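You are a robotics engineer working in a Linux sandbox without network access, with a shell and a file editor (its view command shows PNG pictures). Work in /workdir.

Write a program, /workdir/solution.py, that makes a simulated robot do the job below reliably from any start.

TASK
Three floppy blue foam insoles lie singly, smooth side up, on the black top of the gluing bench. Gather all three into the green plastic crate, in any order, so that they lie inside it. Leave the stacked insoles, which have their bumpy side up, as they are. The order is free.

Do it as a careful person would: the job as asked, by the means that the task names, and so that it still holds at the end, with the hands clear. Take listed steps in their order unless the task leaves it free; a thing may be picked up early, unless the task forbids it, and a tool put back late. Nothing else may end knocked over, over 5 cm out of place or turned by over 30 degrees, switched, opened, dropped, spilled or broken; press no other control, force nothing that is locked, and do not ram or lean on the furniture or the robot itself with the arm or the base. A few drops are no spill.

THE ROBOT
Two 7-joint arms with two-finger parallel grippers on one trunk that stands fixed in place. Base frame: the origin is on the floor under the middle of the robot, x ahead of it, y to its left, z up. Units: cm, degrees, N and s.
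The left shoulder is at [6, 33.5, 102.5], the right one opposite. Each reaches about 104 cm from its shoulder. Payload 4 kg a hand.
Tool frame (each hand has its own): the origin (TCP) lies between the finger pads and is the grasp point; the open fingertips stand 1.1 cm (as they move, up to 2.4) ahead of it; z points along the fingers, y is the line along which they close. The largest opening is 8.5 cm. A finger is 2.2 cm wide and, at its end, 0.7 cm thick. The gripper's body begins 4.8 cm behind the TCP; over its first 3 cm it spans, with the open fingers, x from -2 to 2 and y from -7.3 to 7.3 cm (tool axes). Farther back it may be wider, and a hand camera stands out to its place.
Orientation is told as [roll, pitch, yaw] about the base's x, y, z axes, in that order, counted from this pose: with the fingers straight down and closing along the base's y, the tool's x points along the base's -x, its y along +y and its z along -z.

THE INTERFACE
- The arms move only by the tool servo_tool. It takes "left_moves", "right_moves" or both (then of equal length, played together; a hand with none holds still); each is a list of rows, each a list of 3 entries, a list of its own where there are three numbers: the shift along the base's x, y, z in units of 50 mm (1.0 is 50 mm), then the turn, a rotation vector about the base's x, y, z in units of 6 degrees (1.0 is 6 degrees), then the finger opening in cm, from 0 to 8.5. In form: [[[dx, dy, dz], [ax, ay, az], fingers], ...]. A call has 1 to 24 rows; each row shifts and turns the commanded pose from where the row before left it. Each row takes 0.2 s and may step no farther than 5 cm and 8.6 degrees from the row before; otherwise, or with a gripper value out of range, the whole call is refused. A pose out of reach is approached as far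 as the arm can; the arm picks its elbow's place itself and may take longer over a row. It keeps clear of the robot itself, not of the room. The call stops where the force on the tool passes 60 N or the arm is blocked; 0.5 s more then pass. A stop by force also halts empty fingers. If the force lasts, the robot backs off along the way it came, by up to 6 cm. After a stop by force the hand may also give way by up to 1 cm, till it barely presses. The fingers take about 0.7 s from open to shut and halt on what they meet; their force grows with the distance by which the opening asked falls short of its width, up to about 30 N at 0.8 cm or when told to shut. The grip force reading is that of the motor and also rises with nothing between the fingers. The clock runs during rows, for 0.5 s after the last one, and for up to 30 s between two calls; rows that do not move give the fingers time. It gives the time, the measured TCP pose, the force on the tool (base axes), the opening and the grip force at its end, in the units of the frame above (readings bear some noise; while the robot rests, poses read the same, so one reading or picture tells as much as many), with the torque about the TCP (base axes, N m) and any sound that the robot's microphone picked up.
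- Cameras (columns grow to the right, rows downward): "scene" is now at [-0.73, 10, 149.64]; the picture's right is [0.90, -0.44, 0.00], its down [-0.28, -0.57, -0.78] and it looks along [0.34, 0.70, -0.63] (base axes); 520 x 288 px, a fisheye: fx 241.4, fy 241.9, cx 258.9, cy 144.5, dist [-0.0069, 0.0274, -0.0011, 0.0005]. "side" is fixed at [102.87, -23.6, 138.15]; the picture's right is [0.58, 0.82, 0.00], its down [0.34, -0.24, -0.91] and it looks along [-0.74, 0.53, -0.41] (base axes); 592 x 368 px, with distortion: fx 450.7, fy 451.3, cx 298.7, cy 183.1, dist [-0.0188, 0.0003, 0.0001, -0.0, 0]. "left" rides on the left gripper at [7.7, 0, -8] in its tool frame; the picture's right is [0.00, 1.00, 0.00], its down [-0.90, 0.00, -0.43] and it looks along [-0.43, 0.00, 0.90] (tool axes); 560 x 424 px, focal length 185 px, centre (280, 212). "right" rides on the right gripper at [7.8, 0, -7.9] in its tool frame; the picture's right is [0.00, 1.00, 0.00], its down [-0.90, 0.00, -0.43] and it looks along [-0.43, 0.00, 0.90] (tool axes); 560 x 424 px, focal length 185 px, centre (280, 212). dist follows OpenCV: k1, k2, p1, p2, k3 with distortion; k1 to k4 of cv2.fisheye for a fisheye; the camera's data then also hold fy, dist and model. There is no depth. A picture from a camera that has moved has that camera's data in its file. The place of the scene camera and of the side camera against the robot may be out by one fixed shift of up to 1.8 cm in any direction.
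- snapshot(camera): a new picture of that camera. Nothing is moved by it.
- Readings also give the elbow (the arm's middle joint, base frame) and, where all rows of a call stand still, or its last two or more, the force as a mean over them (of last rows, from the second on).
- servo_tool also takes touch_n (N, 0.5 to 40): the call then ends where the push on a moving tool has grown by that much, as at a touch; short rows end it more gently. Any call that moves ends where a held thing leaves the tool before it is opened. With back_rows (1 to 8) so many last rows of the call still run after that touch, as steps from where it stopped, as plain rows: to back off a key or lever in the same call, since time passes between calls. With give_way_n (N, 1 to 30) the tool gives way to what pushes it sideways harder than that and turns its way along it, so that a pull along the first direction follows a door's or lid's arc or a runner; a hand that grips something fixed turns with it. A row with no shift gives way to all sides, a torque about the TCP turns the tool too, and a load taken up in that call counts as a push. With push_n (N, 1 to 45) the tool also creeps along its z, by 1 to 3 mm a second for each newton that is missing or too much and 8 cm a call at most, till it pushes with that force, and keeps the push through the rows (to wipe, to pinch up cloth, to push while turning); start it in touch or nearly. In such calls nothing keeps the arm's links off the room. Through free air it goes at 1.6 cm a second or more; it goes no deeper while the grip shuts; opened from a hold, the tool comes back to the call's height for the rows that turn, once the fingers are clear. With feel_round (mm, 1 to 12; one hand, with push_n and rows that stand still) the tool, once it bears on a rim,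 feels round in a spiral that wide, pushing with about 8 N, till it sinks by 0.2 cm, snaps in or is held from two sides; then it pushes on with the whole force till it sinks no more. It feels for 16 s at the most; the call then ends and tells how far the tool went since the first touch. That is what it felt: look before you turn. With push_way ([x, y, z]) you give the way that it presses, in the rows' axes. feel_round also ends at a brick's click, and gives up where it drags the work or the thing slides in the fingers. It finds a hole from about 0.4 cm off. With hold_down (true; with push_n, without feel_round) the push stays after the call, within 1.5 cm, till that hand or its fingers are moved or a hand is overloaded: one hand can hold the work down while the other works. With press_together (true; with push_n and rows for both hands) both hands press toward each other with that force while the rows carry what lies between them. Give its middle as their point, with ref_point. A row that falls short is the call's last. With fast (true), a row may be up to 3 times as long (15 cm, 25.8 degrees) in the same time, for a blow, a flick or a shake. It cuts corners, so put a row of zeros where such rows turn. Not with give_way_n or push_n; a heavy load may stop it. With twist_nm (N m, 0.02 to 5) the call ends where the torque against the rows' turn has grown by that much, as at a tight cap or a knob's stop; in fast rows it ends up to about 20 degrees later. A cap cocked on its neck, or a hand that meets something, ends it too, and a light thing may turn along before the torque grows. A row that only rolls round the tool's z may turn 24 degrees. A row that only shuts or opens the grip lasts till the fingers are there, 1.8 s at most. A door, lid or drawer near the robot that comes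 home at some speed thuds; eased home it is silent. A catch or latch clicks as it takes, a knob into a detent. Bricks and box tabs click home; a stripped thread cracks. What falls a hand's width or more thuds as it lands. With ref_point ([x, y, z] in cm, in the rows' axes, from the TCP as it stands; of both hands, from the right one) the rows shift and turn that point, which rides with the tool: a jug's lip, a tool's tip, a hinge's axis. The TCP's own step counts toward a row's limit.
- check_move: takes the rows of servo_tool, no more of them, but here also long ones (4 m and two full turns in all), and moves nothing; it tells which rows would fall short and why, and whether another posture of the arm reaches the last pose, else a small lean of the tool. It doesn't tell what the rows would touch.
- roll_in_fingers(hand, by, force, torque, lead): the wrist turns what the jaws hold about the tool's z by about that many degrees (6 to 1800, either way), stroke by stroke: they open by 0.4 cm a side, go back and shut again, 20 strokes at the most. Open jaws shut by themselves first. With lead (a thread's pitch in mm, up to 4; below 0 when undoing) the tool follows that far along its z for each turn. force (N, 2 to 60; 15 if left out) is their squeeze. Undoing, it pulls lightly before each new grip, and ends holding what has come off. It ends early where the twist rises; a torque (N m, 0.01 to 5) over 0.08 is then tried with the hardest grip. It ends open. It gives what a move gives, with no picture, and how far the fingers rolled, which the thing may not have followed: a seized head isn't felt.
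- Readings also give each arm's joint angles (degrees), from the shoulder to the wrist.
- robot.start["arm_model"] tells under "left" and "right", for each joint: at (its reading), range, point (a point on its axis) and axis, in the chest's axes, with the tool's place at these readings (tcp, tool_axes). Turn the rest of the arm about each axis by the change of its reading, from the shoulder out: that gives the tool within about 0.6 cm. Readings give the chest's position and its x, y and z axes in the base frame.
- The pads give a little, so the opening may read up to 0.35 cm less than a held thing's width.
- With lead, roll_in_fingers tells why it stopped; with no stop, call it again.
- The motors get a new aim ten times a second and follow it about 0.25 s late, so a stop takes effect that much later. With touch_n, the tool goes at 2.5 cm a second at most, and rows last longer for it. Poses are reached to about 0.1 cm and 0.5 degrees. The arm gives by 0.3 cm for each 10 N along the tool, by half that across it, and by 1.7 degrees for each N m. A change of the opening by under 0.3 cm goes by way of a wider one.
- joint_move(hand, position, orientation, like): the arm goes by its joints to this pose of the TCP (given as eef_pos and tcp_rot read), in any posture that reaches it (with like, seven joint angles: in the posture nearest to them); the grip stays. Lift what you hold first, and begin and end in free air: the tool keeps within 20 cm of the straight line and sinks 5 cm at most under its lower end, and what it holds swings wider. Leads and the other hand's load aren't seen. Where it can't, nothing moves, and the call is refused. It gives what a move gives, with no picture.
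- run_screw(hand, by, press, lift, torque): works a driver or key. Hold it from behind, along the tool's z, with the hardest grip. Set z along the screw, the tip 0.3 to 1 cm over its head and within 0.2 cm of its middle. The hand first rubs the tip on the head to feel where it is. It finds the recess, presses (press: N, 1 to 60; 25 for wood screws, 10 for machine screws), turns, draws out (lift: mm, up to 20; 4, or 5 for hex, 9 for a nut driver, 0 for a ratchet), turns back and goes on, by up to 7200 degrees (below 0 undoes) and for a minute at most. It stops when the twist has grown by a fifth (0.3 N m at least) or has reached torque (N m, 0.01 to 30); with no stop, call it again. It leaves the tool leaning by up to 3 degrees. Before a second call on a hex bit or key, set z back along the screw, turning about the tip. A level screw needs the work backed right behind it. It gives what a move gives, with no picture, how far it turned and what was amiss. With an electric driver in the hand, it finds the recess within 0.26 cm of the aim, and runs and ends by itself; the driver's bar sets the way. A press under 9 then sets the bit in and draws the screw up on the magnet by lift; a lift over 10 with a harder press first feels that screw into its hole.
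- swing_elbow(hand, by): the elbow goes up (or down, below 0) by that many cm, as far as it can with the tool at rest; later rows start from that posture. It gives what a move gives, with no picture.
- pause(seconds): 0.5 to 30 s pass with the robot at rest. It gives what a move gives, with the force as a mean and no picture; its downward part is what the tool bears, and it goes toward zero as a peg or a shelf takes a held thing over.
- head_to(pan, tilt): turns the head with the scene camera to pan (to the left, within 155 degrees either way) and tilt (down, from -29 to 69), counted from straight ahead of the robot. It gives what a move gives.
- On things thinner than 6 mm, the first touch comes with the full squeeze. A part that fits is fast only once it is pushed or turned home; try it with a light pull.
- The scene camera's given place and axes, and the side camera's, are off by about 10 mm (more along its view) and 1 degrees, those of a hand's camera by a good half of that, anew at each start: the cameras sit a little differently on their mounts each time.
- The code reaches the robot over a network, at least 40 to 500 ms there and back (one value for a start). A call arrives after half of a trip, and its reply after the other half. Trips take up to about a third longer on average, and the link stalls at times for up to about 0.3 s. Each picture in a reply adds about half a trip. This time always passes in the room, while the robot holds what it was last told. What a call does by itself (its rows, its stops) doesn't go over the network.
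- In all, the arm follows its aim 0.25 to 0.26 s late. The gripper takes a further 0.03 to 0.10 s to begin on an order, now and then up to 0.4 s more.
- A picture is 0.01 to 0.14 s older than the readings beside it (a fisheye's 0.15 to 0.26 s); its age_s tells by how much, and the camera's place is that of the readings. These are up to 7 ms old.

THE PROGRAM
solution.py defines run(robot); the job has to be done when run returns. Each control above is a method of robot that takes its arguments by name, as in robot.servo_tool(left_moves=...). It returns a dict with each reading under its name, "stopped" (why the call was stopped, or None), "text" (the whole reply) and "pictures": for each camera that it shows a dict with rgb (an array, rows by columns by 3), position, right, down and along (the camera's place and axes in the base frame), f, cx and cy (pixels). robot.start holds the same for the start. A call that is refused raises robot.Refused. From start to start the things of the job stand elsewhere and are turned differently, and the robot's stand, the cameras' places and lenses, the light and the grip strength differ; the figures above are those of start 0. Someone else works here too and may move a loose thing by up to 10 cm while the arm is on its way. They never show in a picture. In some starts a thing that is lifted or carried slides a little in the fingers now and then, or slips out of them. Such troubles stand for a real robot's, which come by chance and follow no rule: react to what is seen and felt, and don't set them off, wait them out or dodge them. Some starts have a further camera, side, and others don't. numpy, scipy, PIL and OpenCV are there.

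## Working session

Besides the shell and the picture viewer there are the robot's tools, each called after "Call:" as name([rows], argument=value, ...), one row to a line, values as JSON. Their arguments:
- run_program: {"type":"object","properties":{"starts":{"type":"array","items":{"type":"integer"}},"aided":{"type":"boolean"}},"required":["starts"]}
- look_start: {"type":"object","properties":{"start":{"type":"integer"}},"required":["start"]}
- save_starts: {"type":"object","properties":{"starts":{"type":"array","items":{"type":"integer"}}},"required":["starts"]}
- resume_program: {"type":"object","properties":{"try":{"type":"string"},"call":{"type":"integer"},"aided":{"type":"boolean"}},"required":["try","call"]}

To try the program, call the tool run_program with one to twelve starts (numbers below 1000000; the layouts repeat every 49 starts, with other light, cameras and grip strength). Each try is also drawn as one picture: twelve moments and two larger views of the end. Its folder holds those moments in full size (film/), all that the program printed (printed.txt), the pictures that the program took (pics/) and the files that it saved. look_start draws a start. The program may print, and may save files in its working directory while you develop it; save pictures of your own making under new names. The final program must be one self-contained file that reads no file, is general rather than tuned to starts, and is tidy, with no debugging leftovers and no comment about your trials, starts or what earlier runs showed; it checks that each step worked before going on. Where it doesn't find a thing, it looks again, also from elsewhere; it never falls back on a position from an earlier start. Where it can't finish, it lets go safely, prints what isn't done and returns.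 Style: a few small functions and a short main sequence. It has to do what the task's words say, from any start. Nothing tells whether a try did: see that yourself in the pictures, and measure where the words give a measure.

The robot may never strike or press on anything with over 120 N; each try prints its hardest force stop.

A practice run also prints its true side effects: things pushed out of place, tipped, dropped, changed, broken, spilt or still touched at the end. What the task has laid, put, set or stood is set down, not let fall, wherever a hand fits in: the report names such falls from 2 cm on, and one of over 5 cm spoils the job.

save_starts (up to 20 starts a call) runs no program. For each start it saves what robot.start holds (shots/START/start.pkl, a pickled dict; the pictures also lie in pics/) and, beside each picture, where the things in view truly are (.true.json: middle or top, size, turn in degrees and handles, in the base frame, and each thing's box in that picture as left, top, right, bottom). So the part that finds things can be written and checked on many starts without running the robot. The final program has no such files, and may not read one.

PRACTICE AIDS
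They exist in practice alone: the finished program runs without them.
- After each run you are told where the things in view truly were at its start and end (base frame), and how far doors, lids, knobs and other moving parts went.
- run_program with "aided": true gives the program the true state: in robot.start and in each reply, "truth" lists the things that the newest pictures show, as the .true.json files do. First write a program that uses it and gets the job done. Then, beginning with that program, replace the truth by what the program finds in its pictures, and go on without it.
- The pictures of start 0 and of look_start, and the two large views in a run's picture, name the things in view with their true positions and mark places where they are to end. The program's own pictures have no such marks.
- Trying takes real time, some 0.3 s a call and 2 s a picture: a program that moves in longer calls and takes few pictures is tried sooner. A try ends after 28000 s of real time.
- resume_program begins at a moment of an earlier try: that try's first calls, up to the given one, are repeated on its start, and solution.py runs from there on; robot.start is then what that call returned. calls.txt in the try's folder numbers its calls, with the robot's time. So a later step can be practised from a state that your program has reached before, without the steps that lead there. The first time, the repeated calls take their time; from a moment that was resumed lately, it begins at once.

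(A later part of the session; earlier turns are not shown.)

Call:
run_program(starts=[30,31,32,33,34,35,36,37,38,39,40,41])

```text
start 30: the program ran to its end; ended at 220 s after 105 calls; force stops 0; side effects: none; picture: runs/045_start30/film.png
truly, at the start (base frame, cm): size 43 right insole middle [44.4, 28.0, 72.5]; spare crate top [41.7, 77.8, 73.2], turned 71.0 degrees; size 43 right insole middle [44.4, 40.0, 72.5]; size 43 right insole middle [44.4, 16.0, 72.5]
truly, at the end (base frame, cm): size 43 right insole middle [41.4, 78.4, 73.7]; spare crate top [41.7, 77.8, 73.2], turned 71.0 degrees; size 43 right insole middle [45.0, 88.8, 73.7]; size 43 right insole middle [37.5, 68.1, 73.7]
truly, parts that move: glue roller turns from 0 (shut) to 360 (open) degrees: 0 at the start, 0 to 0 on the way, 0 at the end; belt switch turns from -45 (shut) to 45 (open) degrees: -45 at the start, -45 to -45 on the way, -45 at the end; belt speed dial turns from -45 (shut) to 45 (open) degrees: -45 at the start, -45 to -45 on the way, -45 at the end; pressure roller turns from 0 (shut) to 360 (open) degrees: 0 at the start, 0 to 0 on the way, 0 at the end; gluer switch turns from -45 (shut) to 45 (open) degrees: -45 at the start, -45 to -45 on the way, -45 at the end; heater switch turns from -45 (shut) to 45 (open) degrees: -45 at the start, -45 to -45 on the way, -45 at the end; temperature dial turns from -45 (shut) to 45 (open) degrees: 0 at the start, 0 to 0 on the way, 0 at the end
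Done: all three insoles lie in the crate.

start 31: the program ran to its end; ended at 244 s after 117 calls; force stops 0; side effects: none; picture: runs/045_start31/film.png
truly, at the start (base frame, cm): size 43 right insole middle [44.4, 18.0, 72.5]; spare crate top [45.5, 62.0, 73.5], turned -83.0 degrees; size 43 right insole middle [45.1, 29.9, 72.7]; size 43 right insole middle [44.4, 6.0, 72.5]; spare crate middle [45.4, 62.1, 82.3], turned -83.0 degrees
truly, at the end (base frame, cm): size 43 right insole middle [44.9, 62.3, 73.7]; spare crate top [45.8, 61.9, 73.2], turned -82.0 degrees; size 43 right insole middle [43.8, 73.3, 73.7]; size 43 right insole middle [46.8, 51.5, 73.7]
truly, parts that move: glue roller turns from 0 (shut) to 360 (open) degrees: 0 at the start, 0 to 0 on the way, 0 at the end; gluer switch turns from -45 (shut) to 45 (open) degrees: -45 at the start, -45 to -45 on the way, -45 at the end; belt switch turns from -45 (shut) to 45 (open) degrees: -45 at the start, -45 to -45 on the way, -45 at the end; pressure roller turns from 0 (shut) to 360 (open) degrees: 0 at the start, 0 to 0 on the way, 0 at the end; belt speed dial turns from -45 (shut) to 45 (open) degrees: -45 at the start, -45 to -45 on the way, -45 at the end; heater switch turns from -45 (shut) to 45 (open) degrees: -45 at the start, -45 to -45 on the way, -45 at the end
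Done: all three insoles lie in the crate.

start 32: the program ran to its end; ended at 179 s after 89 calls; force stops 0; side effects: none; picture: runs/045_start32/film.png
truly, at the start (base frame, cm): size 43 right insole middle [39.4, 18.0, 72.5]; spare crate top [38.9, 73.7, 73.2], turned -70.0 degrees; size 43 right insole middle [39.4, 30.0, 72.5]; size 43 right insole middle [39.4, 6.0, 72.5]
truly, at the end (base frame, cm): size 43 right insole middle [41.7, 63.7, 73.7]; spare crate top [38.9, 73.7, 73.2], turned -70.0 degrees; size 43 right insole middle [38.2, 73.7, 73.7]; size 43 right insole middle [34.2, 84.3, 73.7]
truly, parts that move: gluer switch turns from -45 (shut) to 45 (open) degrees: -45 at the start, -45 to -45 on the way, -45 at the end; glue roller turns from 0 (shut) to 360 (open) degrees: 0 at the start, 0 to 0 on the way, 0 at the end; pressure roller turns from 0 (shut) to 360 (open) degrees: 0 at the start, 0 to 0 on the way, 0 at the end
Done: all three insoles lie in the crate.

start 33: the program ran to its end; ended at 191 s after 91 calls; force stops 0; side effects: none; picture: runs/045_start33/film.png
truly, at the start (base frame, cm): size 43 right insole middle [39.4, 23.0, 72.5]; spare crate top [30.9, 78.8, 73.2], turned 92.0 degrees; size 43 right insole middle [39.4, 35.0, 72.5]; size 43 right insole middle [39.4, 11.0, 72.5]
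truly, at the end (base frame, cm): size 43 right insole middle [30.9, 68.1, 73.7]; spare crate top [30.9, 78.8, 73.2], turned 92.0 degrees; size 43 right insole middle [30.4, 79.2, 73.7]; size 43 right insole middle [29.7, 89.8, 73.7]
truly, parts that move: glue roller turns from 0 (shut) to 360 (open) degrees: 0 at the start, 0 to 0 on the way, 0 at the end; pressure roller turns from 0 (shut) to 360 (open) degrees: 0 at the start, 0 to 0 on the way, 0 at the end; gluer switch turns from -45 (shut) to 45 (open) degrees: -45 at the start, -45 to -45 on the way, -45 at the end
Done: all three insoles lie in the crate.

start 34: the program ran to its end; ended at 225 s after 105 calls; force stops 0; side effects: none; picture: runs/045_start34/film.png
truly, at the start (base frame, cm): size 43 right insole middle [39.4, 23.0, 72.5]; spare crate top [29.5, 72.7, 73.2], turned 150.0 degrees; size 43 right insole middle [39.4, 35.0, 72.5]; size 43 right insole middle [39.4, 11.0, 72.5]; spare crate middle [29.5, 72.7, 82.0], turned 150.0 degrees
truly, at the end (base frame, cm): size 43 right insole middle [28.9, 72.5, 73.7]; spare crate top [29.5, 72.7, 73.2], turned 150.0 degrees; size 43 right insole middle [19.6, 78.1, 73.7]; size 43 right insole middle [38.4, 67.0, 73.7]
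truly, parts that move: glue roller turns from 0 (shut) to 360 (open) degrees: 0 at the start, 0 to 0 on the way, 0 at the end; gluer switch turns from -45 (shut) to 45 (open) degrees: -45 at the start, -45 to -45 on the way, -45 at the end; belt switch turns from -45 (shut) to 45 (open) degrees: -45 at the start, -45 to -45 on the way, -45 at the end; pressure roller turns from 0 (shut) to 360 (open) degrees: 0 at the start, 0 to 0 on the way, 0 at the end
Done: all three insoles lie in the crate.

start 35: the program ran to its end; ended at 204 s after 89 calls; force stops 0; side effects: none; picture: runs/045_start35/film.png
truly, at the start (base frame, cm): size 43 right insole middle [49.4, 33.0, 72.5]; spare crate top [42.3, 80.0, 73.2], turned -166.0 degrees; size 43 right insole middle [49.4, 45.0, 72.5]; size 43 right insole middle [49.4, 21.0, 72.5]
truly, at the end (base frame, cm): size 43 right insole middle [31.3, 76.4, 73.7]; spare crate top [42.3, 80.0, 73.2], turned -166.0 degrees; size 43 right insole middle [41.9, 79.2, 73.7]; size 43 right insole middle [52.8, 82.2, 73.7]
truly, parts that move: glue roller turns from 0 (shut) to 360 (open) degrees: 0 at the start, 0 to 0 on the way, 0 at the end; pressure roller turns from 0 (shut) to 360 (open) degrees: 0 at the start, 0 to 0 on the way, 0 at the end; handle of the glue can turns from 0 (shut) to 90 (open) degrees: -0 at the start, -0 to -0 on the way, -0 at the end; gluer switch turns from -45 (shut) to 45 (open) degrees: -45 at the start, -45 to -45 on the way, -45 at the end
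Done: all three insoles lie in the crate.

start 36: the program ran to its end; ended at 184 s after 91 calls; force stops 0; side effects: none; picture: runs/045_start36/film.png
truly, at the start (base frame, cm): size 43 right insole middle [39.4, 23.0, 72.5]; spare crate top [30.2, 77.2, 73.2], turned 65.0 degrees; size 43 right insole middle [39.4, 35.0, 72.5]; size 43 right insole middle [39.4, 11.0, 72.5]
truly, at the end (base frame, cm): size 43 right insole middle [25.3, 68.1, 73.7]; spare crate top [30.2, 77.2, 73.2], turned 65.0 degrees; size 43 right insole middle [29.9, 77.8, 73.7]; size 43 right insole middle [35.2, 88.9, 73.7]
truly, parts that move: glue roller turns from 0 (shut) to 360 (open) degrees: 0 at the start, 0 to 0 on the way, 0 at the end; pressure roller turns from 0 (shut) to 360 (open) degrees: 0 at the start, 0 to 0 on the way, 0 at the end; gluer switch turns from -45 (shut) to 45 (open) degrees: -45 at the start, -45 to -45 on the way, -45 at the end; belt switch turns from -45 (shut) to 45 (open) degrees: -45 at the start, -45 to -45 on the way, -45 at the end; belt speed dial turns from -45 (shut) to 45 (open) degrees: -45 at the start, -45 to -45 on the way, -45 at the end; heater switch turns from -45 (shut) to 45 (open) degrees: -45 at the start, -45 to -45 on the way, -45 at the end; temperature dial turns from -45 (shut) to 45 (open) degrees: 0 at the start, 0 to 0 on the way, 0 at the end
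Done: all three insoles lie in the crate.

start 37: the program ran to its end; ended at 200 s after 89 calls; force stops 0; side effects: none; picture: runs/045_start37/film.png
truly, at the start (base frame, cm): size 43 right insole middle [44.4, 28.0, 72.5]; spare crate top [33.7, 76.8, 73.2], turned -156.0 degrees; size 43 right insole middle [44.4, 40.0, 72.5]; size 43 right insole middle [44.4, 16.0, 72.5]
truly, at the end (base frame, cm): size 43 right insole middle [23.2, 71.5, 73.7]; spare crate top [33.7, 76.8, 73.2], turned -156.0 degrees; size 43 right insole middle [33.3, 76.0, 73.7]; size 43 right insole middle [43.9, 80.2, 73.7]
truly, parts that move: glue roller turns from 0 (shut) to 360 (open) degrees: 0 at the start, 0 to 0 on the way, 0 at the end; pressure roller turns from 0 (shut) to 360 (open) degrees: 0 at the start, 0 to 0 on the way, 0 at the end; gluer switch turns from -45 (shut) to 45 (open) degrees: -45 at the start, -45 to -45 on the way, -45 at the end; belt switch turns from -45 (shut) to 45 (open) degrees: -45 at the start, -45 to -45 on the way, -45 at the end; belt speed dial turns from -45 (shut) to 45 (open) degrees: -45 at the start, -45 to -45 on the way, -45 at the end
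Done: all three insoles lie in the crate.

start 38: the program ran to its end; ended at 218 s after 89 calls; force stops 0; side effects: none; picture: runs/045_start38/film.png
truly, at the start (base frame, cm): size 43 right insole middle [44.4, 23.0, 72.5]; spare crate top [33.0, 75.1, 73.2], turned 48.0 degrees; size 43 right insole middle [44.4, 35.0, 72.5]; size 43 right insole middle [44.4, 11.0, 72.5]
truly, at the end (base frame, cm): size 43 right insole middle [26.0, 65.8, 73.7]; spare crate top [33.0, 75.1, 73.2], turned 48.0 degrees; size 43 right insole middle [33.2, 73.8, 73.7]; size 43 right insole middle [40.3, 82.5, 73.7]
truly, parts that move: glue roller turns from 0 (shut) to 360 (open) degrees: 0 at the start, 0 to 0 on the way, 0 at the end; pressure roller turns from 0 (shut) to 360 (open) degrees: 0 at the start, 0 to 0 on the way, 0 at the end; handle of the glue can turns from 0 (shut) to 90 (open) degrees: -0 at the start, -0 to -0 on the way, -0 at the end; gluer switch turns from -45 (shut) to 45 (open) degrees: -45 at the start, -45 to -45 on the way, -45 at the end; belt switch turns from -45 (shut) to 45 (open) degrees: -45 at the start, -45 to -45 on the way, -45 at the end; belt speed dial turns from -45 (shut) to 45 (open) degrees: -45 at the start, -45 to -45 on the way, -45 at the end; heater switch turns from -45 (shut) to 45 (open) degrees: -45 at the start, -45 to -45 on the way, -45 at the end
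Done: all three insoles lie in the crate.

start 39: the program ran to its end; ended at 206 s after 105 calls; force stops 0; side effects: none; picture: runs/045_start39/film.png
truly, at the start (base frame, cm): size 43 right insole middle [39.4, 23.0, 72.5]; spare crate top [39.5, 68.4, 73.2], turned 86.0 degrees; size 43 right insole middle [39.4, 35.0, 72.5]; size 43 right insole middle [39.4, 11.0, 72.5]
truly, at the end (base frame, cm): size 43 right insole middle [38.9, 68.9, 73.7]; spare crate top [39.5, 68.4, 73.2], turned 86.0 degrees; size 43 right insole middle [39.8, 79.9, 73.7]; size 43 right insole middle [38.0, 58.0, 73.7]
truly, parts that move: glue roller turns from 0 (shut) to 360 (open) degrees: 0 at the start, 0 to 0 on the way, 0 at the end; belt switch turns from -45 (shut) to 45 (open) degrees: -45 at the start, -45 to -45 on the way, -45 at the end; gluer switch turns from -45 (shut) to 45 (open) degrees: -45 at the start, -45 to -45 on the way, -45 at the end; belt speed dial turns from -45 (shut) to 45 (open) degrees: -45 at the start, -45 to -45 on the way, -45 at the end; heater switch turns from -45 (shut) to 45 (open) degrees: -45 at the start, -45 to -45 on the way, -45 at the end
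Done: all three insoles lie in the crate.

start 40: the program ran to its end; ended at 195 s after 89 calls; force stops 0; side effects: none; picture: runs/045_start40/film.png
truly, at the start (base frame, cm): size 43 right insole middle [39.4, 18.0, 72.5]; spare crate top [33.3, 73.5, 73.2], turned 131.0 degrees; size 43 right insole middle [39.4, 30.0, 72.5]; size 43 right insole middle [39.4, 6.0, 72.5]
truly, at the end (base frame, cm): size 43 right insole middle [39.1, 65.9, 73.7]; spare crate top [33.3, 73.5, 73.2], turned 131.0 degrees; size 43 right insole middle [32.6, 73.5, 73.7]; size 43 right insole middle [25.3, 81.8, 73.7]
truly, parts that move: glue roller turns from 0 (shut) to 360 (open) degrees: 0 at the start, 0 to 0 on the way, 0 at the end; pressure roller turns from 0 (shut) to 360 (open) degrees: 0 at the start, 0 to 0 on the way, 0 at the end; gluer switch turns from -45 (shut) to 45 (open) degrees: -45 at the start, -45 to -45 on the way, -45 at the end; belt switch turns from -45 (shut) to 45 (open) degrees: -45 at the start, -45 to -45 on the way, -45 at the end; belt speed dial turns from -45 (shut) to 45 (open) degrees: -45 at the start, -45 to -45 on the way, -45 at the end; heater switch turns from -45 (shut) to 45 (open) degrees: -45 at the start, -45 to -45 on the way, -45 at the end
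Done: all three insoles lie in the crate.

start 41: the program ran to its end; ended at 187 s after 91 calls; force stops 0; side effects: none; picture: runs/045_start41/film.png
truly, at the start (base frame, cm): size 43 right insole middle [39.4, 18.0, 72.5]; spare crate top [38.7, 74.4, 73.2], turned -75.0 degrees; size 43 right insole middle [39.4, 30.0, 72.5]; size 43 right insole middle [39.4, 6.0, 72.5]
truly, at the end (base frame, cm): size 43 right insole middle [40.2, 63.9, 73.7]; spare crate top [38.7, 74.4, 73.2], turned -75.0 degrees; size 43 right insole middle [37.4, 74.6, 73.7]; size 43 right insole middle [35.3, 85.3, 73.7]
truly, parts that move: glue roller turns from 0 (shut) to 360 (open) degrees: 0 at the start, 0 to 0 on the way, 0 at the end; pressure roller turns from 0 (shut) to 360 (open) degrees: 0 at the start, 0 to 0 on the way, 0 at the end; gluer switch turns from -45 (shut) to 45 (open) degrees: -45 at the start, -45 to -45 on the way, -45 at the end; belt switch turns from -45 (shut) to 45 (open) degrees: -45 at the start, -45 to -45 on the way, -45 at the end
Done: all three insoles lie in the crate.
```

View /workdir/runs/045_start31/film.png

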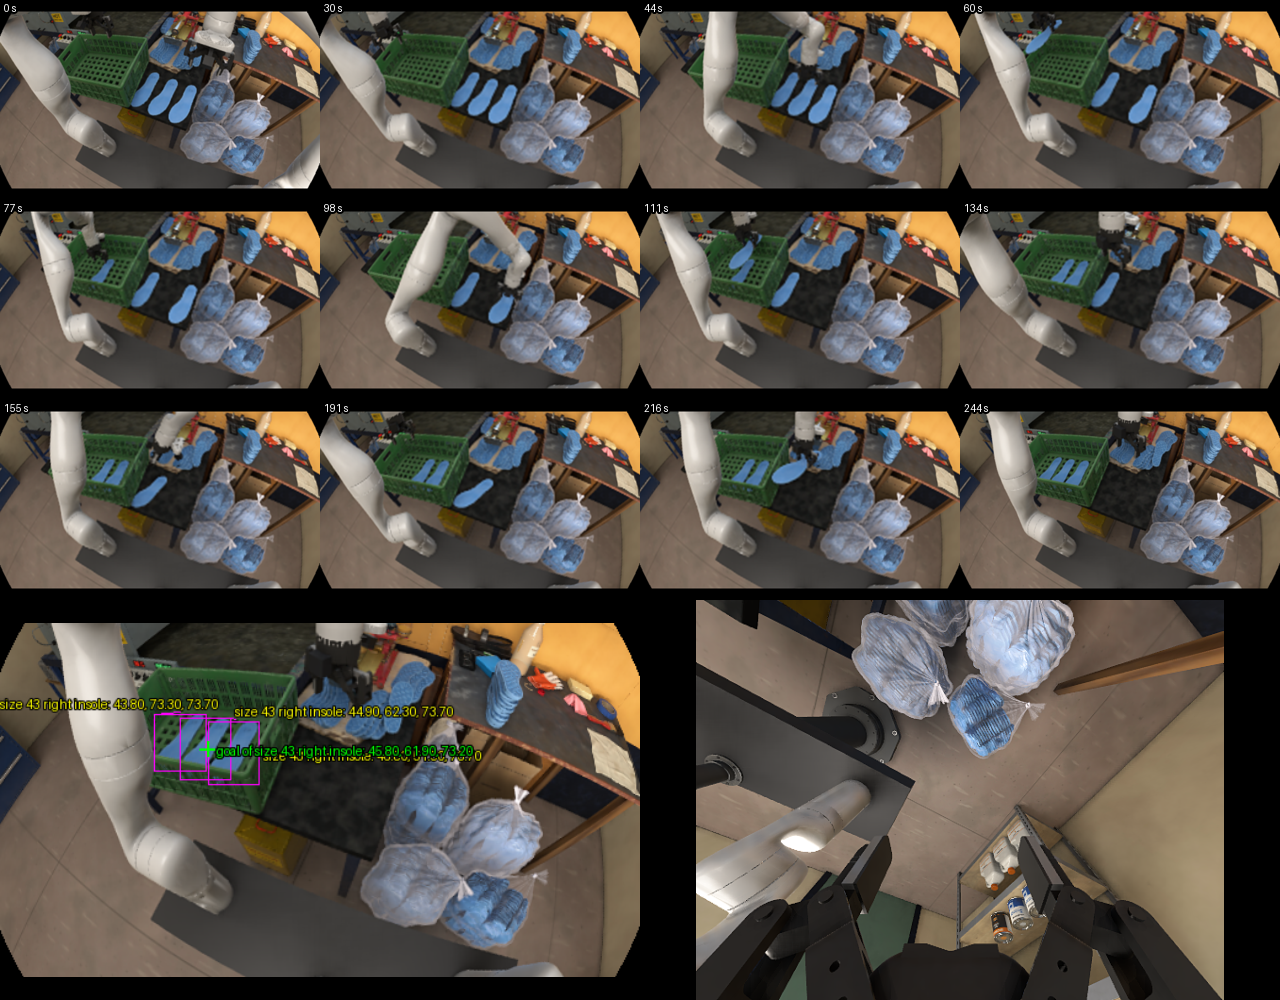

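View /workdir/runs/045_start34/film.png

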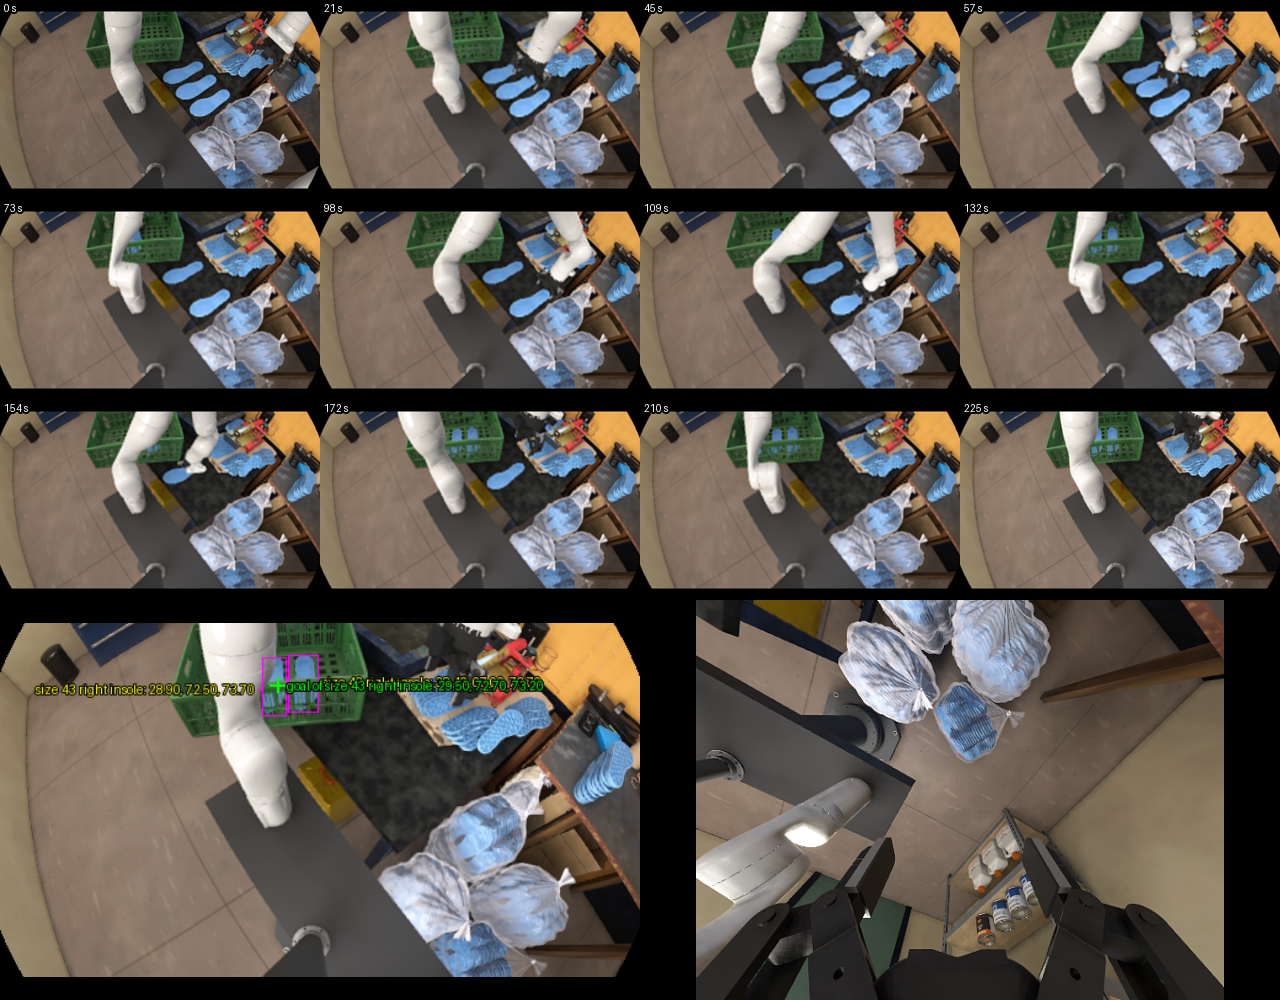

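```bash
cd /workdir && cat runs/045_start31/printed.txt; cut -c1-200 runs/045_start31/calls.txt | head -60; ls runs/045_start31 runs/045_start31/pics | head -80
```

```text
Done: all three insoles lie in the crate.
1 12.9 s joint_move
2 16.7 s servo_tool
3 16.8 s snapshot
4 21.3 s servo_tool
5 21.4 s snapshot
6 25.1 s servo_tool
7 25.3 s snapshot
8 30.5 s servo_tool
9 30.6 s snapshot
10 30.8 s snapshot
11 34.6 s servo_tool
12 34.8 s snapshot
13 37.3 s servo_tool
14 37.5 s snapshot
15 44.1 s servo_tool
16 44.2 s snapshot
17 47.9 s servo_tool
18 48.0 s snapshot
19 49.3 s servo_tool
20 51.8 s servo_tool
21 53.2 s servo_tool
22 54.5 s servo_tool
23 54.6 s snapshot
24 56.3 s servo_tool
25 60.1 s servo_tool
26 60.2 s snapshot
27 62.5 s servo_tool
28 70.8 s servo_tool
29 72.9 s servo_tool
30 74.3 s servo_tool
31 77.1 s servo_tool
32 77.2 s snapshot
33 78.9 s servo_tool
34 80.1 s servo_tool
35 80.3 s snapshot
36 81.0 s snapshot
37 84.1 s servo_tool
38 84.2 s snapshot
39 86.8 s servo_tool
40 86.9 s snapshot
41 92.8 s servo_tool
42 92.9 s snapshot
43 96.5 s servo_tool
44 96.6 s snapshot
45 98.1 s servo_tool
46 100.5 s servo_tool
47 101.9 s servo_tool
48 103.1 s servo_tool
49 103.2 s snapshot
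50 105.1 s servo_tool
51 108.9 s servo_tool
52 109.0 s snapshot
53 111.2 s servo_tool
54 119.6 s servo_tool
55 122.8 s servo_tool
56 124.2 s servo_tool
57 127.0 s servo_tool
58 127.1 s snapshot
59 129.1 s servo_tool
60 130.3 s servo_tool
runs/045_start31:
calls.txt
film
film.png
pics
printed.txt
solution.py

runs/045_start31/pics:
000_left.json
000_left.png
000_right.json
000_right.png
000_scene.json
000_scene.png
000_side.json
000_side.png
004_left.json
004_left.png
007_left.json
007_left.png
009_left.json
009_left.png
012_left.json
012_left.png
013_left.json
013_left.png
015_left.json
015_left.png
018_left.json
018_left.png
021_left.json
021_left.png
023_left.json
023_left.png
030_left.json
030_left.png
034_left.json
034_left.png
042_left.json
042_left.png
045_left.json
045_left.png
046_left.json
046_left.png
049_left.json
049_left.png
051_left.json
051_left.png
054_left.json
054_left.png
056_left.json
056_left.png
062_left.json
062_left.png
066_left.json
066_left.png
075_left.json
075_left.png
078_left.json
078_left.png
079_left.json
079_left.png
082_left.json
082_left.png
084_left.json
084_left.png
094_left.json
094_left.png
096_left.json
096_left.png
099_left.json
099_left.png
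101_left.json
101_left.png
110_left.json
110_left.png
113_left.json
113_left.png
115_left.json
```

Call:
run_program(starts=[42,43,44,45,46,47,48])

```text
start 42: the program ran to its end; ended at 195 s after 91 calls; force stops 0; side effects: none; picture: runs/046_start42/film.png
truly, at the start (base frame, cm): size 43 right insole middle [39.4, 23.0, 72.5]; spare crate top [29.1, 76.7, 73.2], turned -30.0 degrees; size 43 right insole middle [39.4, 35.0, 72.5]; size 43 right insole middle [39.4, 11.0, 72.5]
truly, at the end (base frame, cm): size 43 right insole middle [37.6, 70.7, 73.7]; spare crate top [29.1, 76.7, 73.2], turned -30.0 degrees; size 43 right insole middle [28.5, 76.2, 73.7]; size 43 right insole middle [18.5, 81.8, 73.7]
truly, parts that move: glue roller turns from 0 (shut) to 360 (open) degrees: 0 at the start, 0 to 0 on the way, 0 at the end; pressure roller turns from 0 (shut) to 360 (open) degrees: 0 at the start, 0 to 0 on the way, 0 at the end
Done: all three insoles lie in the crate.

start 43: the program ran to its end; ended at 183 s after 91 calls; force stops 0; side effects: none; picture: runs/046_start43/film.png
truly, at the start (base frame, cm): size 43 right insole middle [39.4, 18.0, 72.5]; spare crate top [28.7, 72.4, 73.2], turned -121.0 degrees; size 43 right insole middle [39.4, 30.0, 72.5]; size 43 right insole middle [39.4, 6.0, 72.5]; spare crate middle [28.7, 72.4, 82.0], turned -121.0 degrees
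truly, at the end (base frame, cm): size 43 right insole middle [22.8, 63.7, 73.7]; spare crate top [28.7, 72.4, 73.2], turned -121.0 degrees; size 43 right insole middle [28.4, 73.1, 73.7]; size 43 right insole middle [34.1, 82.6, 73.7]
truly, parts that move: glue roller turns from 0 (shut) to 360 (open) degrees: 0 at the start, 0 to 0 on the way, 0 at the end; pressure roller turns from 0 (shut) to 360 (open) degrees: 0 at the start, 0 to 0 on the way, 0 at the end; gluer switch turns from -45 (shut) to 45 (open) degrees: -45 at the start, -45 to -45 on the way, -45 at the end; belt switch turns from -45 (shut) to 45 (open) degrees: -45 at the start, -45 to -45 on the way, -45 at the end; belt speed dial turns from -45 (shut) to 45 (open) degrees: -45 at the start, -45 to -45 on the way, -45 at the end; heater switch turns from -45 (shut) to 45 (open) degrees: -45 at the start, -45 to -45 on the way, -45 at the end; temperature dial turns from -45 (shut) to 45 (open) degrees: 0 at the start, 0 to 0 on the way, 0 at the end
Done: all three insoles lie in the crate.

start 44: the program ran to its end; ended at 201 s after 91 calls; force stops 0; side effects: none; picture: runs/046_start44/film.png
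truly, at the start (base frame, cm): size 43 right insole middle [44.4, 18.0, 72.5]; spare crate top [34.2, 77.7, 73.2], turned -37.0 degrees; size 43 right insole middle [44.4, 30.0, 72.5]; size 43 right insole middle [44.4, 6.0, 72.5]
truly, at the end (base frame, cm): size 43 right insole middle [42.2, 70.8, 73.7]; spare crate top [34.2, 77.7, 73.2], turned -37.0 degrees; size 43 right insole middle [33.5, 77.7, 73.7]; size 43 right insole middle [24.7, 84.4, 73.7]
truly, parts that move: glue roller turns from 0 (shut) to 360 (open) degrees: 0 at the start, 0 to 0 on the way, 0 at the end; pressure roller turns from 0 (shut) to 360 (open) degrees: 0 at the start, 0 to 0 on the way, 0 at the end; gluer switch turns from -45 (shut) to 45 (open) degrees: -45 at the start, -45 to -45 on the way, -45 at the end; belt switch turns from -45 (shut) to 45 (open) degrees: -45 at the start, -45 to -45 on the way, -45 at the end; belt speed dial turns from -45 (shut) to 45 (open) degrees: -45 at the start, -45 to -45 on the way, -45 at the end; heater switch turns from -45 (shut) to 45 (open) degrees: -45 at the start, -45 to -45 on the way, -45 at the end
Done: all three insoles lie in the crate.

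start 45: the program ran to its end; ended at 196 s after 91 calls; force stops 0; side effects: none; picture: runs/046_start45/film.png
truly, at the start (base frame, cm): size 43 right insole middle [39.4, 18.0, 72.5]; spare crate top [30.4, 76.9, 73.2], turned -64.0 degrees; size 43 right insole middle [39.4, 30.0, 72.5]; size 43 right insole middle [39.4, 6.0, 72.5]
truly, at the end (base frame, cm): size 43 right insole middle [34.5, 67.1, 73.7]; spare crate top [30.4, 76.9, 73.2], turned -64.0 degrees; size 43 right insole middle [29.6, 77.2, 73.7]; size 43 right insole middle [25.2, 87.0, 73.7]
truly, parts that move: glue roller turns from 0 (shut) to 360 (open) degrees: 0 at the start, 0 to 0 on the way, 0 at the end; pressure roller turns from 0 (shut) to 360 (open) degrees: 0 at the start, 0 to 0 on the way, 0 at the end; gluer switch turns from -45 (shut) to 45 (open) degrees: -45 at the start, -45 to -45 on the way, -45 at the end; belt switch turns from -45 (shut) to 45 (open) degrees: -45 at the start, -45 to -45 on the way, -45 at the end; belt speed dial turns from -45 (shut) to 45 (open) degrees: -45 at the start, -45 to -45 on the way, -45 at the end; heater switch turns from -45 (shut) to 45 (open) degrees: -45 at the start, -45 to -45 on the way, -45 at the end; temperature dial turns from -45 (shut) to 45 (open) degrees: 0 at the start, 0 to 0 on the way, 0 at the end
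Done: all three insoles lie in the crate.

start 46: the program ran to its end; ended at 187 s after 89 calls; force stops 0; side effects: none; picture: runs/046_start46/film.png
truly, at the start (base frame, cm): size 43 right insole middle [39.4, 23.0, 72.5]; spare crate top [32.2, 73.4, 73.2], turned -16.0 degrees; size 43 right insole middle [39.4, 35.0, 72.5]; size 43 right insole middle [39.4, 11.0, 72.5]
truly, at the end (base frame, cm): size 43 right insole middle [42.3, 69.9, 73.7]; spare crate top [32.2, 73.4, 73.2], turned -16.0 degrees; size 43 right insole middle [31.5, 73.0, 73.7]; size 43 right insole middle [20.9, 76.0, 73.7]
truly, parts that move: glue roller turns from 0 (shut) to 360 (open) degrees: 0 at the start, 0 to 0 on the way, 0 at the end; pressure roller turns from 0 (shut) to 360 (open) degrees: 0 at the start, 0 to 0 on the way, 0 at the end; belt switch turns from -45 (shut) to 45 (open) degrees: -45 at the start, -45 to -45 on the way, -45 at the end; belt speed dial turns from -45 (shut) to 45 (open) degrees: -45 at the start, -45 to -45 on the way, -45 at the end
Done: all three insoles lie in the crate.

start 47: the program ran to its end; ended at 182 s after 89 calls; force stops 0; side effects: none; picture: runs/046_start47/film.png
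truly, at the start (base frame, cm): size 43 right insole middle [39.4, 23.0, 72.5]; spare crate top [27.4, 76.1, 73.2], turned -171.0 degrees; size 43 right insole middle [39.4, 35.0, 72.5]; size 43 right insole middle [39.4, 11.0, 72.5]
truly, at the end (base frame, cm): size 43 right insole middle [37.7, 77.1, 73.7]; spare crate top [27.4, 76.1, 73.2], turned -171.0 degrees; size 43 right insole middle [26.8, 75.2, 73.7]; size 43 right insole middle [16.1, 73.8, 73.7]
truly, parts that move: glue roller turns from 0 (shut) to 360 (open) degrees: 0 at the start, 0 to 0 on the way, 0 at the end; pressure roller turns from 0 (shut) to 360 (open) degrees: 0 at the start, 0 to 0 on the way, 0 at the end; gluer switch turns from -45 (shut) to 45 (open) degrees: -45 at the start, -45 to -45 on the way, -45 at the end; belt switch turns from -45 (shut) to 45 (open) degrees: -45 at the start, -45 to -45 on the way, -45 at the end; belt speed dial turns from -45 (shut) to 45 (open) degrees: -45 at the start, -45 to -45 on the way, -45 at the end; heater switch turns from -45 (shut) to 45 (open) degrees: -45 at the start, -45 to -45 on the way, -45 at the end
Done: all three insoles lie in the crate.

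start 48: the program ran to its end; ended at 197 s after 89 calls; force stops 0; side effects: none; picture: runs/046_start48/film.png
truly, at the start (base frame, cm): size 43 right insole middle [44.4, 28.0, 72.5]; spare crate top [34.2, 80.8, 73.2], turned -35.0 degrees; size 43 right insole middle [44.4, 40.0, 72.5]; size 43 right insole middle [44.4, 16.0, 72.5]
truly, at the end (base frame, cm): size 43 right insole middle [42.5, 74.0, 73.7]; spare crate top [34.2, 80.8, 73.2], turned -35.0 degrees; size 43 right insole middle [33.4, 80.4, 73.7]; size 43 right insole middle [24.5, 86.8, 73.7]
truly, parts that move: glue roller turns from 0 (shut) to 360 (open) degrees: 0 at the start, 0 to 0 on the way, 0 at the end; pressure roller turns from 0 (shut) to 360 (open) degrees: 0 at the start, 0 to 0 on the way, 0 at the end; belt speed dial turns from -45 (shut) to 45 (open) degrees: -45 at the start, -45 to -45 on the way, -45 at the end
Done: all three insoles lie in the crate.
```

Call:
run_program(starts=[100041,217830,350917,468213,523377,609154,777001,834562,912345,998877,49014,73531])

```text
start 100041: the program ran to its end; ended at 185 s after 89 calls; force stops 0; side effects: none; picture: runs/047_start100041/film.png
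truly, at the start (base frame, cm): size 43 right insole middle [39.4, 18.0, 72.5]; spare crate top [38.9, 73.7, 73.2], turned -70.0 degrees; size 43 right insole middle [39.4, 30.0, 72.5]; size 43 right insole middle [39.4, 6.0, 72.5]; spare crate middle [38.9, 73.7, 82.0], turned -70.0 degrees
truly, at the end (base frame, cm): size 43 right insole middle [41.8, 63.7, 73.7]; spare crate top [38.9, 73.7, 73.2], turned -70.0 degrees; size 43 right insole middle [38.2, 74.1, 73.7]; size 43 right insole middle [34.5, 84.6, 73.7]
truly, parts that move: gluer switch turns from -45 (shut) to 45 (open) degrees: -45 at the start, -45 to -45 on the way, -45 at the end; belt switch turns from -45 (shut) to 45 (open) degrees: -45 at the start, -45 to -45 on the way, -45 at the end; glue roller turns from 0 (shut) to 360 (open) degrees: 0 at the start, 0 to 0 on the way, 0 at the end; pressure roller turns from 0 (shut) to 360 (open) degrees: 0 at the start, 0 to 0 on the way, 0 at the end; belt speed dial turns from -45 (shut) to 45 (open) degrees: -45 at the start, -45 to -45 on the way, -45 at the end; heater switch turns from -45 (shut) to 45 (open) degrees: -45 at the start, -45 to -45 on the way, -45 at the end; temperature dial turns from -45 (shut) to 45 (open) degrees: 0 at the start, 0 to 0 on the way, 0 at the end; emergency stop slides from 0 (shut) to 7 (open) mm: 0 at the start, 0 to 0 on the way, 0 at the end
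Done: all three insoles lie in the crate.

start 217830: the program ran to its end; ended at 186 s after 89 calls; force stops 0; side effects: none; picture: runs/047_start217830/film.png
truly, at the start (base frame, cm): size 43 right insole middle [39.4, 18.0, 72.5]; spare crate top [31.7, 72.6, 73.2], turned -17.0 degrees; size 43 right insole middle [39.4, 30.0, 72.5]; size 43 right insole middle [39.4, 6.0, 72.5]; spare crate middle [31.7, 72.6, 82.0], turned -17.0 degrees
truly, at the end (base frame, cm): size 43 right insole middle [41.5, 69.0, 73.7]; spare crate top [31.7, 72.6, 73.2], turned -17.0 degrees; size 43 right insole middle [30.7, 72.4, 73.7]; size 43 right insole middle [20.1, 75.6, 73.7]
truly, parts that move: glue roller turns from 0 (shut) to 360 (open) degrees: 0 at the start, 0 to 0 on the way, 0 at the end; pressure roller turns from 0 (shut) to 360 (open) degrees: 0 at the start, 0 to 0 on the way, 0 at the end; belt speed dial turns from -45 (shut) to 45 (open) degrees: -45 at the start, -45 to -45 on the way, -45 at the end; heater switch turns from -45 (shut) to 45 (open) degrees: -45 at the start, -45 to -45 on the way, -45 at the end
Done: all three insoles lie in the crate.

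start 350917: the program ran to its end; ended at 219 s after 89 calls; force stops 0; side effects: none; picture: runs/047_start350917/film.png
truly, at the start (base frame, cm): size 43 right insole middle [39.4, 23.0, 72.5]; spare crate top [31.4, 66.9, 73.2], turned -179.0 degrees; size 43 right insole middle [39.4, 35.0, 72.5]; size 43 right insole middle [39.4, 11.0, 72.5]; spare crate middle [31.4, 66.9, 82.0], turned -179.0 degrees
truly, at the end (base frame, cm): size 43 right insole middle [41.9, 66.1, 73.7]; spare crate top [31.4, 66.9, 73.2], turned -179.0 degrees; size 43 right insole middle [30.9, 65.9, 73.7]; size 43 right insole middle [19.9, 66.2, 73.7]
truly, parts that move: glue roller turns from 0 (shut) to 360 (open) degrees: 0 at the start, 0 to 0 on the way, 0 at the end; pressure roller turns from 0 (shut) to 360 (open) degrees: 0 at the start, 0 to 0 on the way, 0 at the end; gluer switch turns from -45 (shut) to 45 (open) degrees: -45 at the start, -45 to -45 on the way, -45 at the end; belt switch turns from -45 (shut) to 45 (open) degrees: -45 at the start, -45 to -45 on the way, -45 at the end
Done: all three insoles lie in the crate.

start 468213: the program ran to its end; ended at 203 s after 91 calls; force stops 0; side effects: none; picture: runs/047_start468213/film.png
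truly, at the start (base frame, cm): size 43 right insole middle [39.4, 23.0, 72.5]; spare crate top [30.6, 79.0, 73.2], turned 47.0 degrees; size 43 right insole middle [39.4, 35.0, 72.5]; size 43 right insole middle [39.4, 11.0, 72.5]
truly, at the end (base frame, cm): size 43 right insole middle [22.3, 69.3, 73.7]; spare crate top [30.6, 79.0, 73.2], turned 47.0 degrees; size 43 right insole middle [30.8, 78.1, 73.7]; size 43 right insole middle [38.5, 86.2, 73.7]
truly, parts that move: glue roller turns from 0 (shut) to 360 (open) degrees: 0 at the start, 0 to 0 on the way, 0 at the end; pressure roller turns from 0 (shut) to 360 (open) degrees: 0 at the start, 0 to 0 on the way, 0 at the end; gluer switch turns from -45 (shut) to 45 (open) degrees: -45 at the start, -45 to -45 on the way, -45 at the end; belt switch turns from -45 (shut) to 45 (open) degrees: -45 at the start, -45 to -45 on the way, -45 at the end; belt speed dial turns from -45 (shut) to 45 (open) degrees: -45 at the start, -45 to -45 on the way, -45 at the end; heater switch turns from -45 (shut) to 45 (open) degrees: -45 at the start, -45 to -45 on the way, -45 at the end; temperature dial turns from -45 (shut) to 45 (open) degrees: 0 at the start, 0 to 0 on the way, 0 at the end
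Done: all three insoles lie in the crate.

start 523377: the program ran to its end; ended at 183 s after 91 calls; force stops 0; side effects: none; picture: runs/047_start523377/film.png
truly, at the start (base frame, cm): size 43 right insole middle [39.4, 23.0, 72.5]; spare crate top [28.1, 74.1, 73.2], turned -19.0 degrees; size 43 right insole middle [39.4, 35.0, 72.5]; size 43 right insole middle [39.4, 11.0, 72.5]
truly, at the end (base frame, cm): size 43 right insole middle [38.0, 70.4, 73.7]; spare crate top [28.1, 74.1, 73.2], turned -19.0 degrees; size 43 right insole middle [27.3, 73.5, 73.7]; size 43 right insole middle [17.2, 77.3, 73.7]
truly, parts that move: glue roller turns from 0 (shut) to 360 (open) degrees: 0 at the start, 0 to 0 on the way, 0 at the end; pressure roller turns from 0 (shut) to 360 (open) degrees: 0 at the start, 0 to 0 on the way, 0 at the end; gluer switch turns from -45 (shut) to 45 (open) degrees: -45 at the start, -45 to -45 on the way, -45 at the end; belt switch turns from -45 (shut) to 45 (open) degrees: -45 at the start, -45 to -45 on the way, -45 at the end; belt speed dial turns from -45 (shut) to 45 (open) degrees: -45 at the start, -45 to -45 on the way, -45 at the end
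Done: all three insoles lie in the crate.

start 609154: the program ran to its end; ended at 232 s after 95 calls; force stops 0; side effects: none; picture: runs/047_start609154/film.png
truly, at the start (base frame, cm): size 43 right insole middle [49.4, 33.0, 72.5]; spare crate top [42.3, 80.0, 73.2], turned -166.0 degrees; size 43 right insole middle [49.4, 45.0, 72.5]; size 43 right insole middle [49.4, 21.0, 72.5]
truly, at the end (base frame, cm): size 43 right insole middle [31.5, 76.3, 73.7]; spare crate top [42.3, 80.0, 73.2], turned -166.0 degrees; size 43 right insole middle [42.1, 79.1, 73.7]; size 43 right insole middle [52.8, 82.0, 73.7]
truly, parts that move: glue roller turns from 0 (shut) to 360 (open) degrees: 0 at the start, 0 to 0 on the way, 0 at the end; pressure roller turns from 0 (shut) to 360 (open) degrees: 0 at the start, 0 to 0 on the way, 0 at the end; handle of the glue can turns from 0 (shut) to 90 (open) degrees: -0 at the start, -0 to -0 on the way, -0 at the end; gluer switch turns from -45 (shut) to 45 (open) degrees: -45 at the start, -45 to -45 on the way, -45 at the end
Done: all three insoles lie in the crate.

start 777001: the program ran to its end; ended at 188 s after 91 calls; force stops 0; side effects: none; picture: runs/047_start777001/film.png
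truly, at the start (base frame, cm): size 43 right insole middle [39.4, 23.0, 72.5]; spare crate top [28.1, 74.1, 73.2], turned -19.0 degrees; size 43 right insole middle [39.4, 35.0, 72.5]; size 43 right insole middle [39.4, 11.0, 72.5]
truly, at the end (base frame, cm): size 43 right insole middle [37.8, 70.0, 73.7]; spare crate top [28.1, 74.1, 73.2], turned -19.0 degrees; size 43 right insole middle [27.5, 73.6, 73.7]; size 43 right insole middle [17.1, 77.2, 73.7]
truly, parts that move: glue roller turns from 0 (shut) to 360 (open) degrees: 0 at the start, 0 to 0 on the way, 0 at the end; pressure roller turns from 0 (shut) to 360 (open) degrees: 0 at the start, 0 to 0 on the way, 0 at the end; gluer switch turns from -45 (shut) to 45 (open) degrees: -45 at the start, -45 to -45 on the way, -45 at the end
Done: all three insoles lie in the crate.

start 834562: the program ran to its end; ended at 189 s after 89 calls; force stops 0; side effects: none; picture: runs/047_start834562/film.png
truly, at the start (base frame, cm): size 43 right insole middle [39.4, 18.0, 72.5]; spare crate top [28.7, 72.4, 73.2], turned -121.0 degrees; size 43 right insole middle [39.4, 30.0, 72.5]; size 43 right insole middle [39.4, 6.0, 72.5]
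truly, at the end (base frame, cm): size 43 right insole middle [22.9, 64.0, 73.7]; spare crate top [28.7, 72.4, 73.2], turned -121.0 degrees; size 43 right insole middle [28.3, 73.2, 73.7]; size 43 right insole middle [34.1, 82.6, 73.7]
truly, parts that move: glue roller turns from 0 (shut) to 360 (open) degrees: 0 at the start, 0 to 0 on the way, 0 at the end; pressure roller turns from 0 (shut) to 360 (open) degrees: 0 at the start, 0 to 0 on the way, 0 at the end; gluer switch turns from -45 (shut) to 45 (open) degrees: -45 at the start, -45 to -45 on the way, -45 at the end; belt switch turns from -45 (shut) to 45 (open) degrees: -45 at the start, -45 to -45 on the way, -45 at the end; belt speed dial turns from -45 (shut) to 45 (open) degrees: -45 at the start, -45 to -45 on the way, -45 at the end; heater switch turns from -45 (shut) to 45 (open) degrees: -45 at the start, -45 to -45 on the way, -45 at the end; temperature dial turns from -45 (shut) to 45 (open) degrees: 0 at the start, 0 to 0 on the way, 0 at the end
Setback: stopped in row 3 (left hand): the held thing left the tool; the commanded pose is now the measured one
Done: all three insoles lie in the crate.

start 912345: the program ran to its end; ended at 177 s after 89 calls; force stops 0; side effects: none; picture: runs/047_start912345/film.png
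truly, at the start (base frame, cm): size 43 right insole middle [58.3, -4.5, 72.5]; spare crate top [81.5, 35.5, 73.2], turned 143.0 degrees; size 43 right insole middle [66.8, 4.0, 72.5]; size 43 right insole middle [49.8, -13.0, 72.5]
truly, at the end (base frame, cm): size 43 right insole middle [71.1, 44.0, 73.7]; spare crate top [81.5, 35.5, 73.2], turned 143.0 degrees; size 43 right insole middle [80.3, 37.2, 73.7]; size 43 right insole middle [75.7, 40.6, 74.5]; size 43 left insole middle [64.3, -74.0, 96.3]; size 43 left insole middle [63.2, -72.3, 92.0]; size 43 left insole middle [61.7, -70.4, 88.6]; size 43 left insole middle [62.2, -70.9, 89.5]; size 43 left insole middle [63.8, -72.8, 92.8]; size 43 left insole middle [64.0, -73.7, 93.7]; size 43 left insole middle [64.9, -74.4, 95.3]; size 43 left insole middle [63.6, -72.1, 91.1]; size 43 left insole middle [62.8, -72.3, 90.3]; size 43 left insole middle [65.1, -73.9, 94.5]; size 43 left insole middle [62.2, -70.6, 87.7]; size 43 left insole middle [62.2, -70.4, 86.9]
Done: all three insoles lie in the crate.

start 998877: the program ran to its end; ended at 225 s after 95 calls; force stops 0; side effects: none; picture: runs/047_start998877/film.png
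truly, at the start (base frame, cm): size 43 right insole middle [44.4, 28.0, 72.5]; spare crate top [34.7, 93.0, 73.2], turned 110.0 degrees; size 43 right insole middle [44.4, 40.0, 72.5]; size 43 right insole middle [44.4, 16.0, 72.5]
truly, at the end (base frame, cm): size 43 right insole middle [39.6, 81.4, 73.7]; spare crate top [34.7, 93.0, 73.2], turned 110.0 degrees; size 43 right insole middle [35.9, 91.6, 73.7]; size 43 right insole middle [32.2, 102.0, 73.7]
truly, parts that move: glue roller turns from 0 (shut) to 360 (open) degrees: 0 at the start, 0 to 0 on the way, 0 at the end; pressure roller turns from 0 (shut) to 360 (open) degrees: 0 at the start, 0 to 0 on the way, 0 at the end; gluer switch turns from -45 (shut) to 45 (open) degrees: -45 at the start, -45 to -45 on the way, -45 at the end; belt speed dial turns from -45 (shut) to 45 (open) degrees: -45 at the start, -45 to -45 on the way, -45 at the end; belt switch turns from -45 (shut) to 45 (open) degrees: -45 at the start, -45 to -45 on the way, -45 at the end; heater switch turns from -45 (shut) to 45 (open) degrees: -45 at the start, -45 to -45 on the way, -45 at the end; temperature dial turns from -45 (shut) to 45 (open) degrees: 0 at the start, 0 to 0 on the way, 0 at the end
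Done: all three insoles lie in the crate.

start 49014: the program ran to its end; ended at 196 s after 93 calls; force stops 0; side effects: none; picture: runs/047_start49014/film.png
truly, at the start (base frame, cm): size 43 right insole middle [58.3, -4.5, 72.5]; spare crate top [81.5, 35.5, 73.2], turned 143.0 degrees; size 43 right insole middle [66.8, 4.0, 72.5]; size 43 right insole middle [49.8, -13.0, 72.5]
truly, at the end (base frame, cm): size 43 right insole middle [71.3, 44.2, 73.7]; spare crate top [81.5, 35.5, 73.2], turned 143.0 degrees; size 43 right insole middle [80.2, 37.4, 73.7]; size 43 right insole middle [76.0, 40.8, 74.5]; size 43 left insole middle [64.3, -74.0, 96.3]; size 43 left insole middle [63.2, -72.3, 92.0]; size 43 left insole middle [61.7, -70.4, 88.6]; size 43 left insole middle [62.2, -70.9, 89.5]; size 43 left insole middle [63.8, -72.8, 92.8]; size 43 left insole middle [64.0, -73.7, 93.7]; size 43 left insole middle [62.8, -72.3, 90.3]; size 43 left insole middle [63.6, -72.1, 91.1]; size 43 left insole middle [64.9, -74.4, 95.3]; size 43 left insole middle [62.2, -70.6, 87.7]; size 43 left insole middle [65.1, -73.9, 94.5]; size 43 left insole middle [62.2, -70.4, 86.9]
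Done: all three insoles lie in the crate.

start 73531: the program ran to its end; ended at 263 s after 105 calls; force stops 0; side effects: none; picture: runs/047_start73531/film.png
truly, at the start (base frame, cm): size 43 right insole middle [44.4, 18.0, 72.5]; spare crate top [45.5, 62.0, 73.5], turned -83.0 degrees; size 43 right insole middle [45.1, 29.9, 72.7]; size 43 right insole middle [44.4, 6.0, 72.5]
truly, at the end (base frame, cm): size 43 right insole middle [45.0, 62.4, 73.7]; spare crate top [45.8, 61.9, 73.2], turned -82.0 degrees; size 43 right insole middle [43.5, 73.4, 73.7]; size 43 right insole middle [46.1, 51.5, 73.7]
truly, parts that move: glue roller turns from 0 (shut) to 360 (open) degrees: 0 at the start, 0 to 0 on the way, 0 at the end; gluer switch turns from -45 (shut) to 45 (open) degrees: -45 at the start, -45 to -45 on the way, -45 at the end; belt switch turns from -45 (shut) to 45 (open) degrees: -45 at the start, -45 to -45 on the way, -45 at the end; pressure roller turns from 0 (shut) to 360 (open) degrees: 0 at the start, 0 to 0 on the way, 0 at the end; belt speed dial turns from -45 (shut) to 45 (open) degrees: -45 at the start, -45 to -45 on the way, -45 at the end; heater switch turns from -45 (shut) to 45 (open) degrees: -45 at the start, -45 to -45 on the way, -45 at the end
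Done: all three insoles lie in the crate.
```

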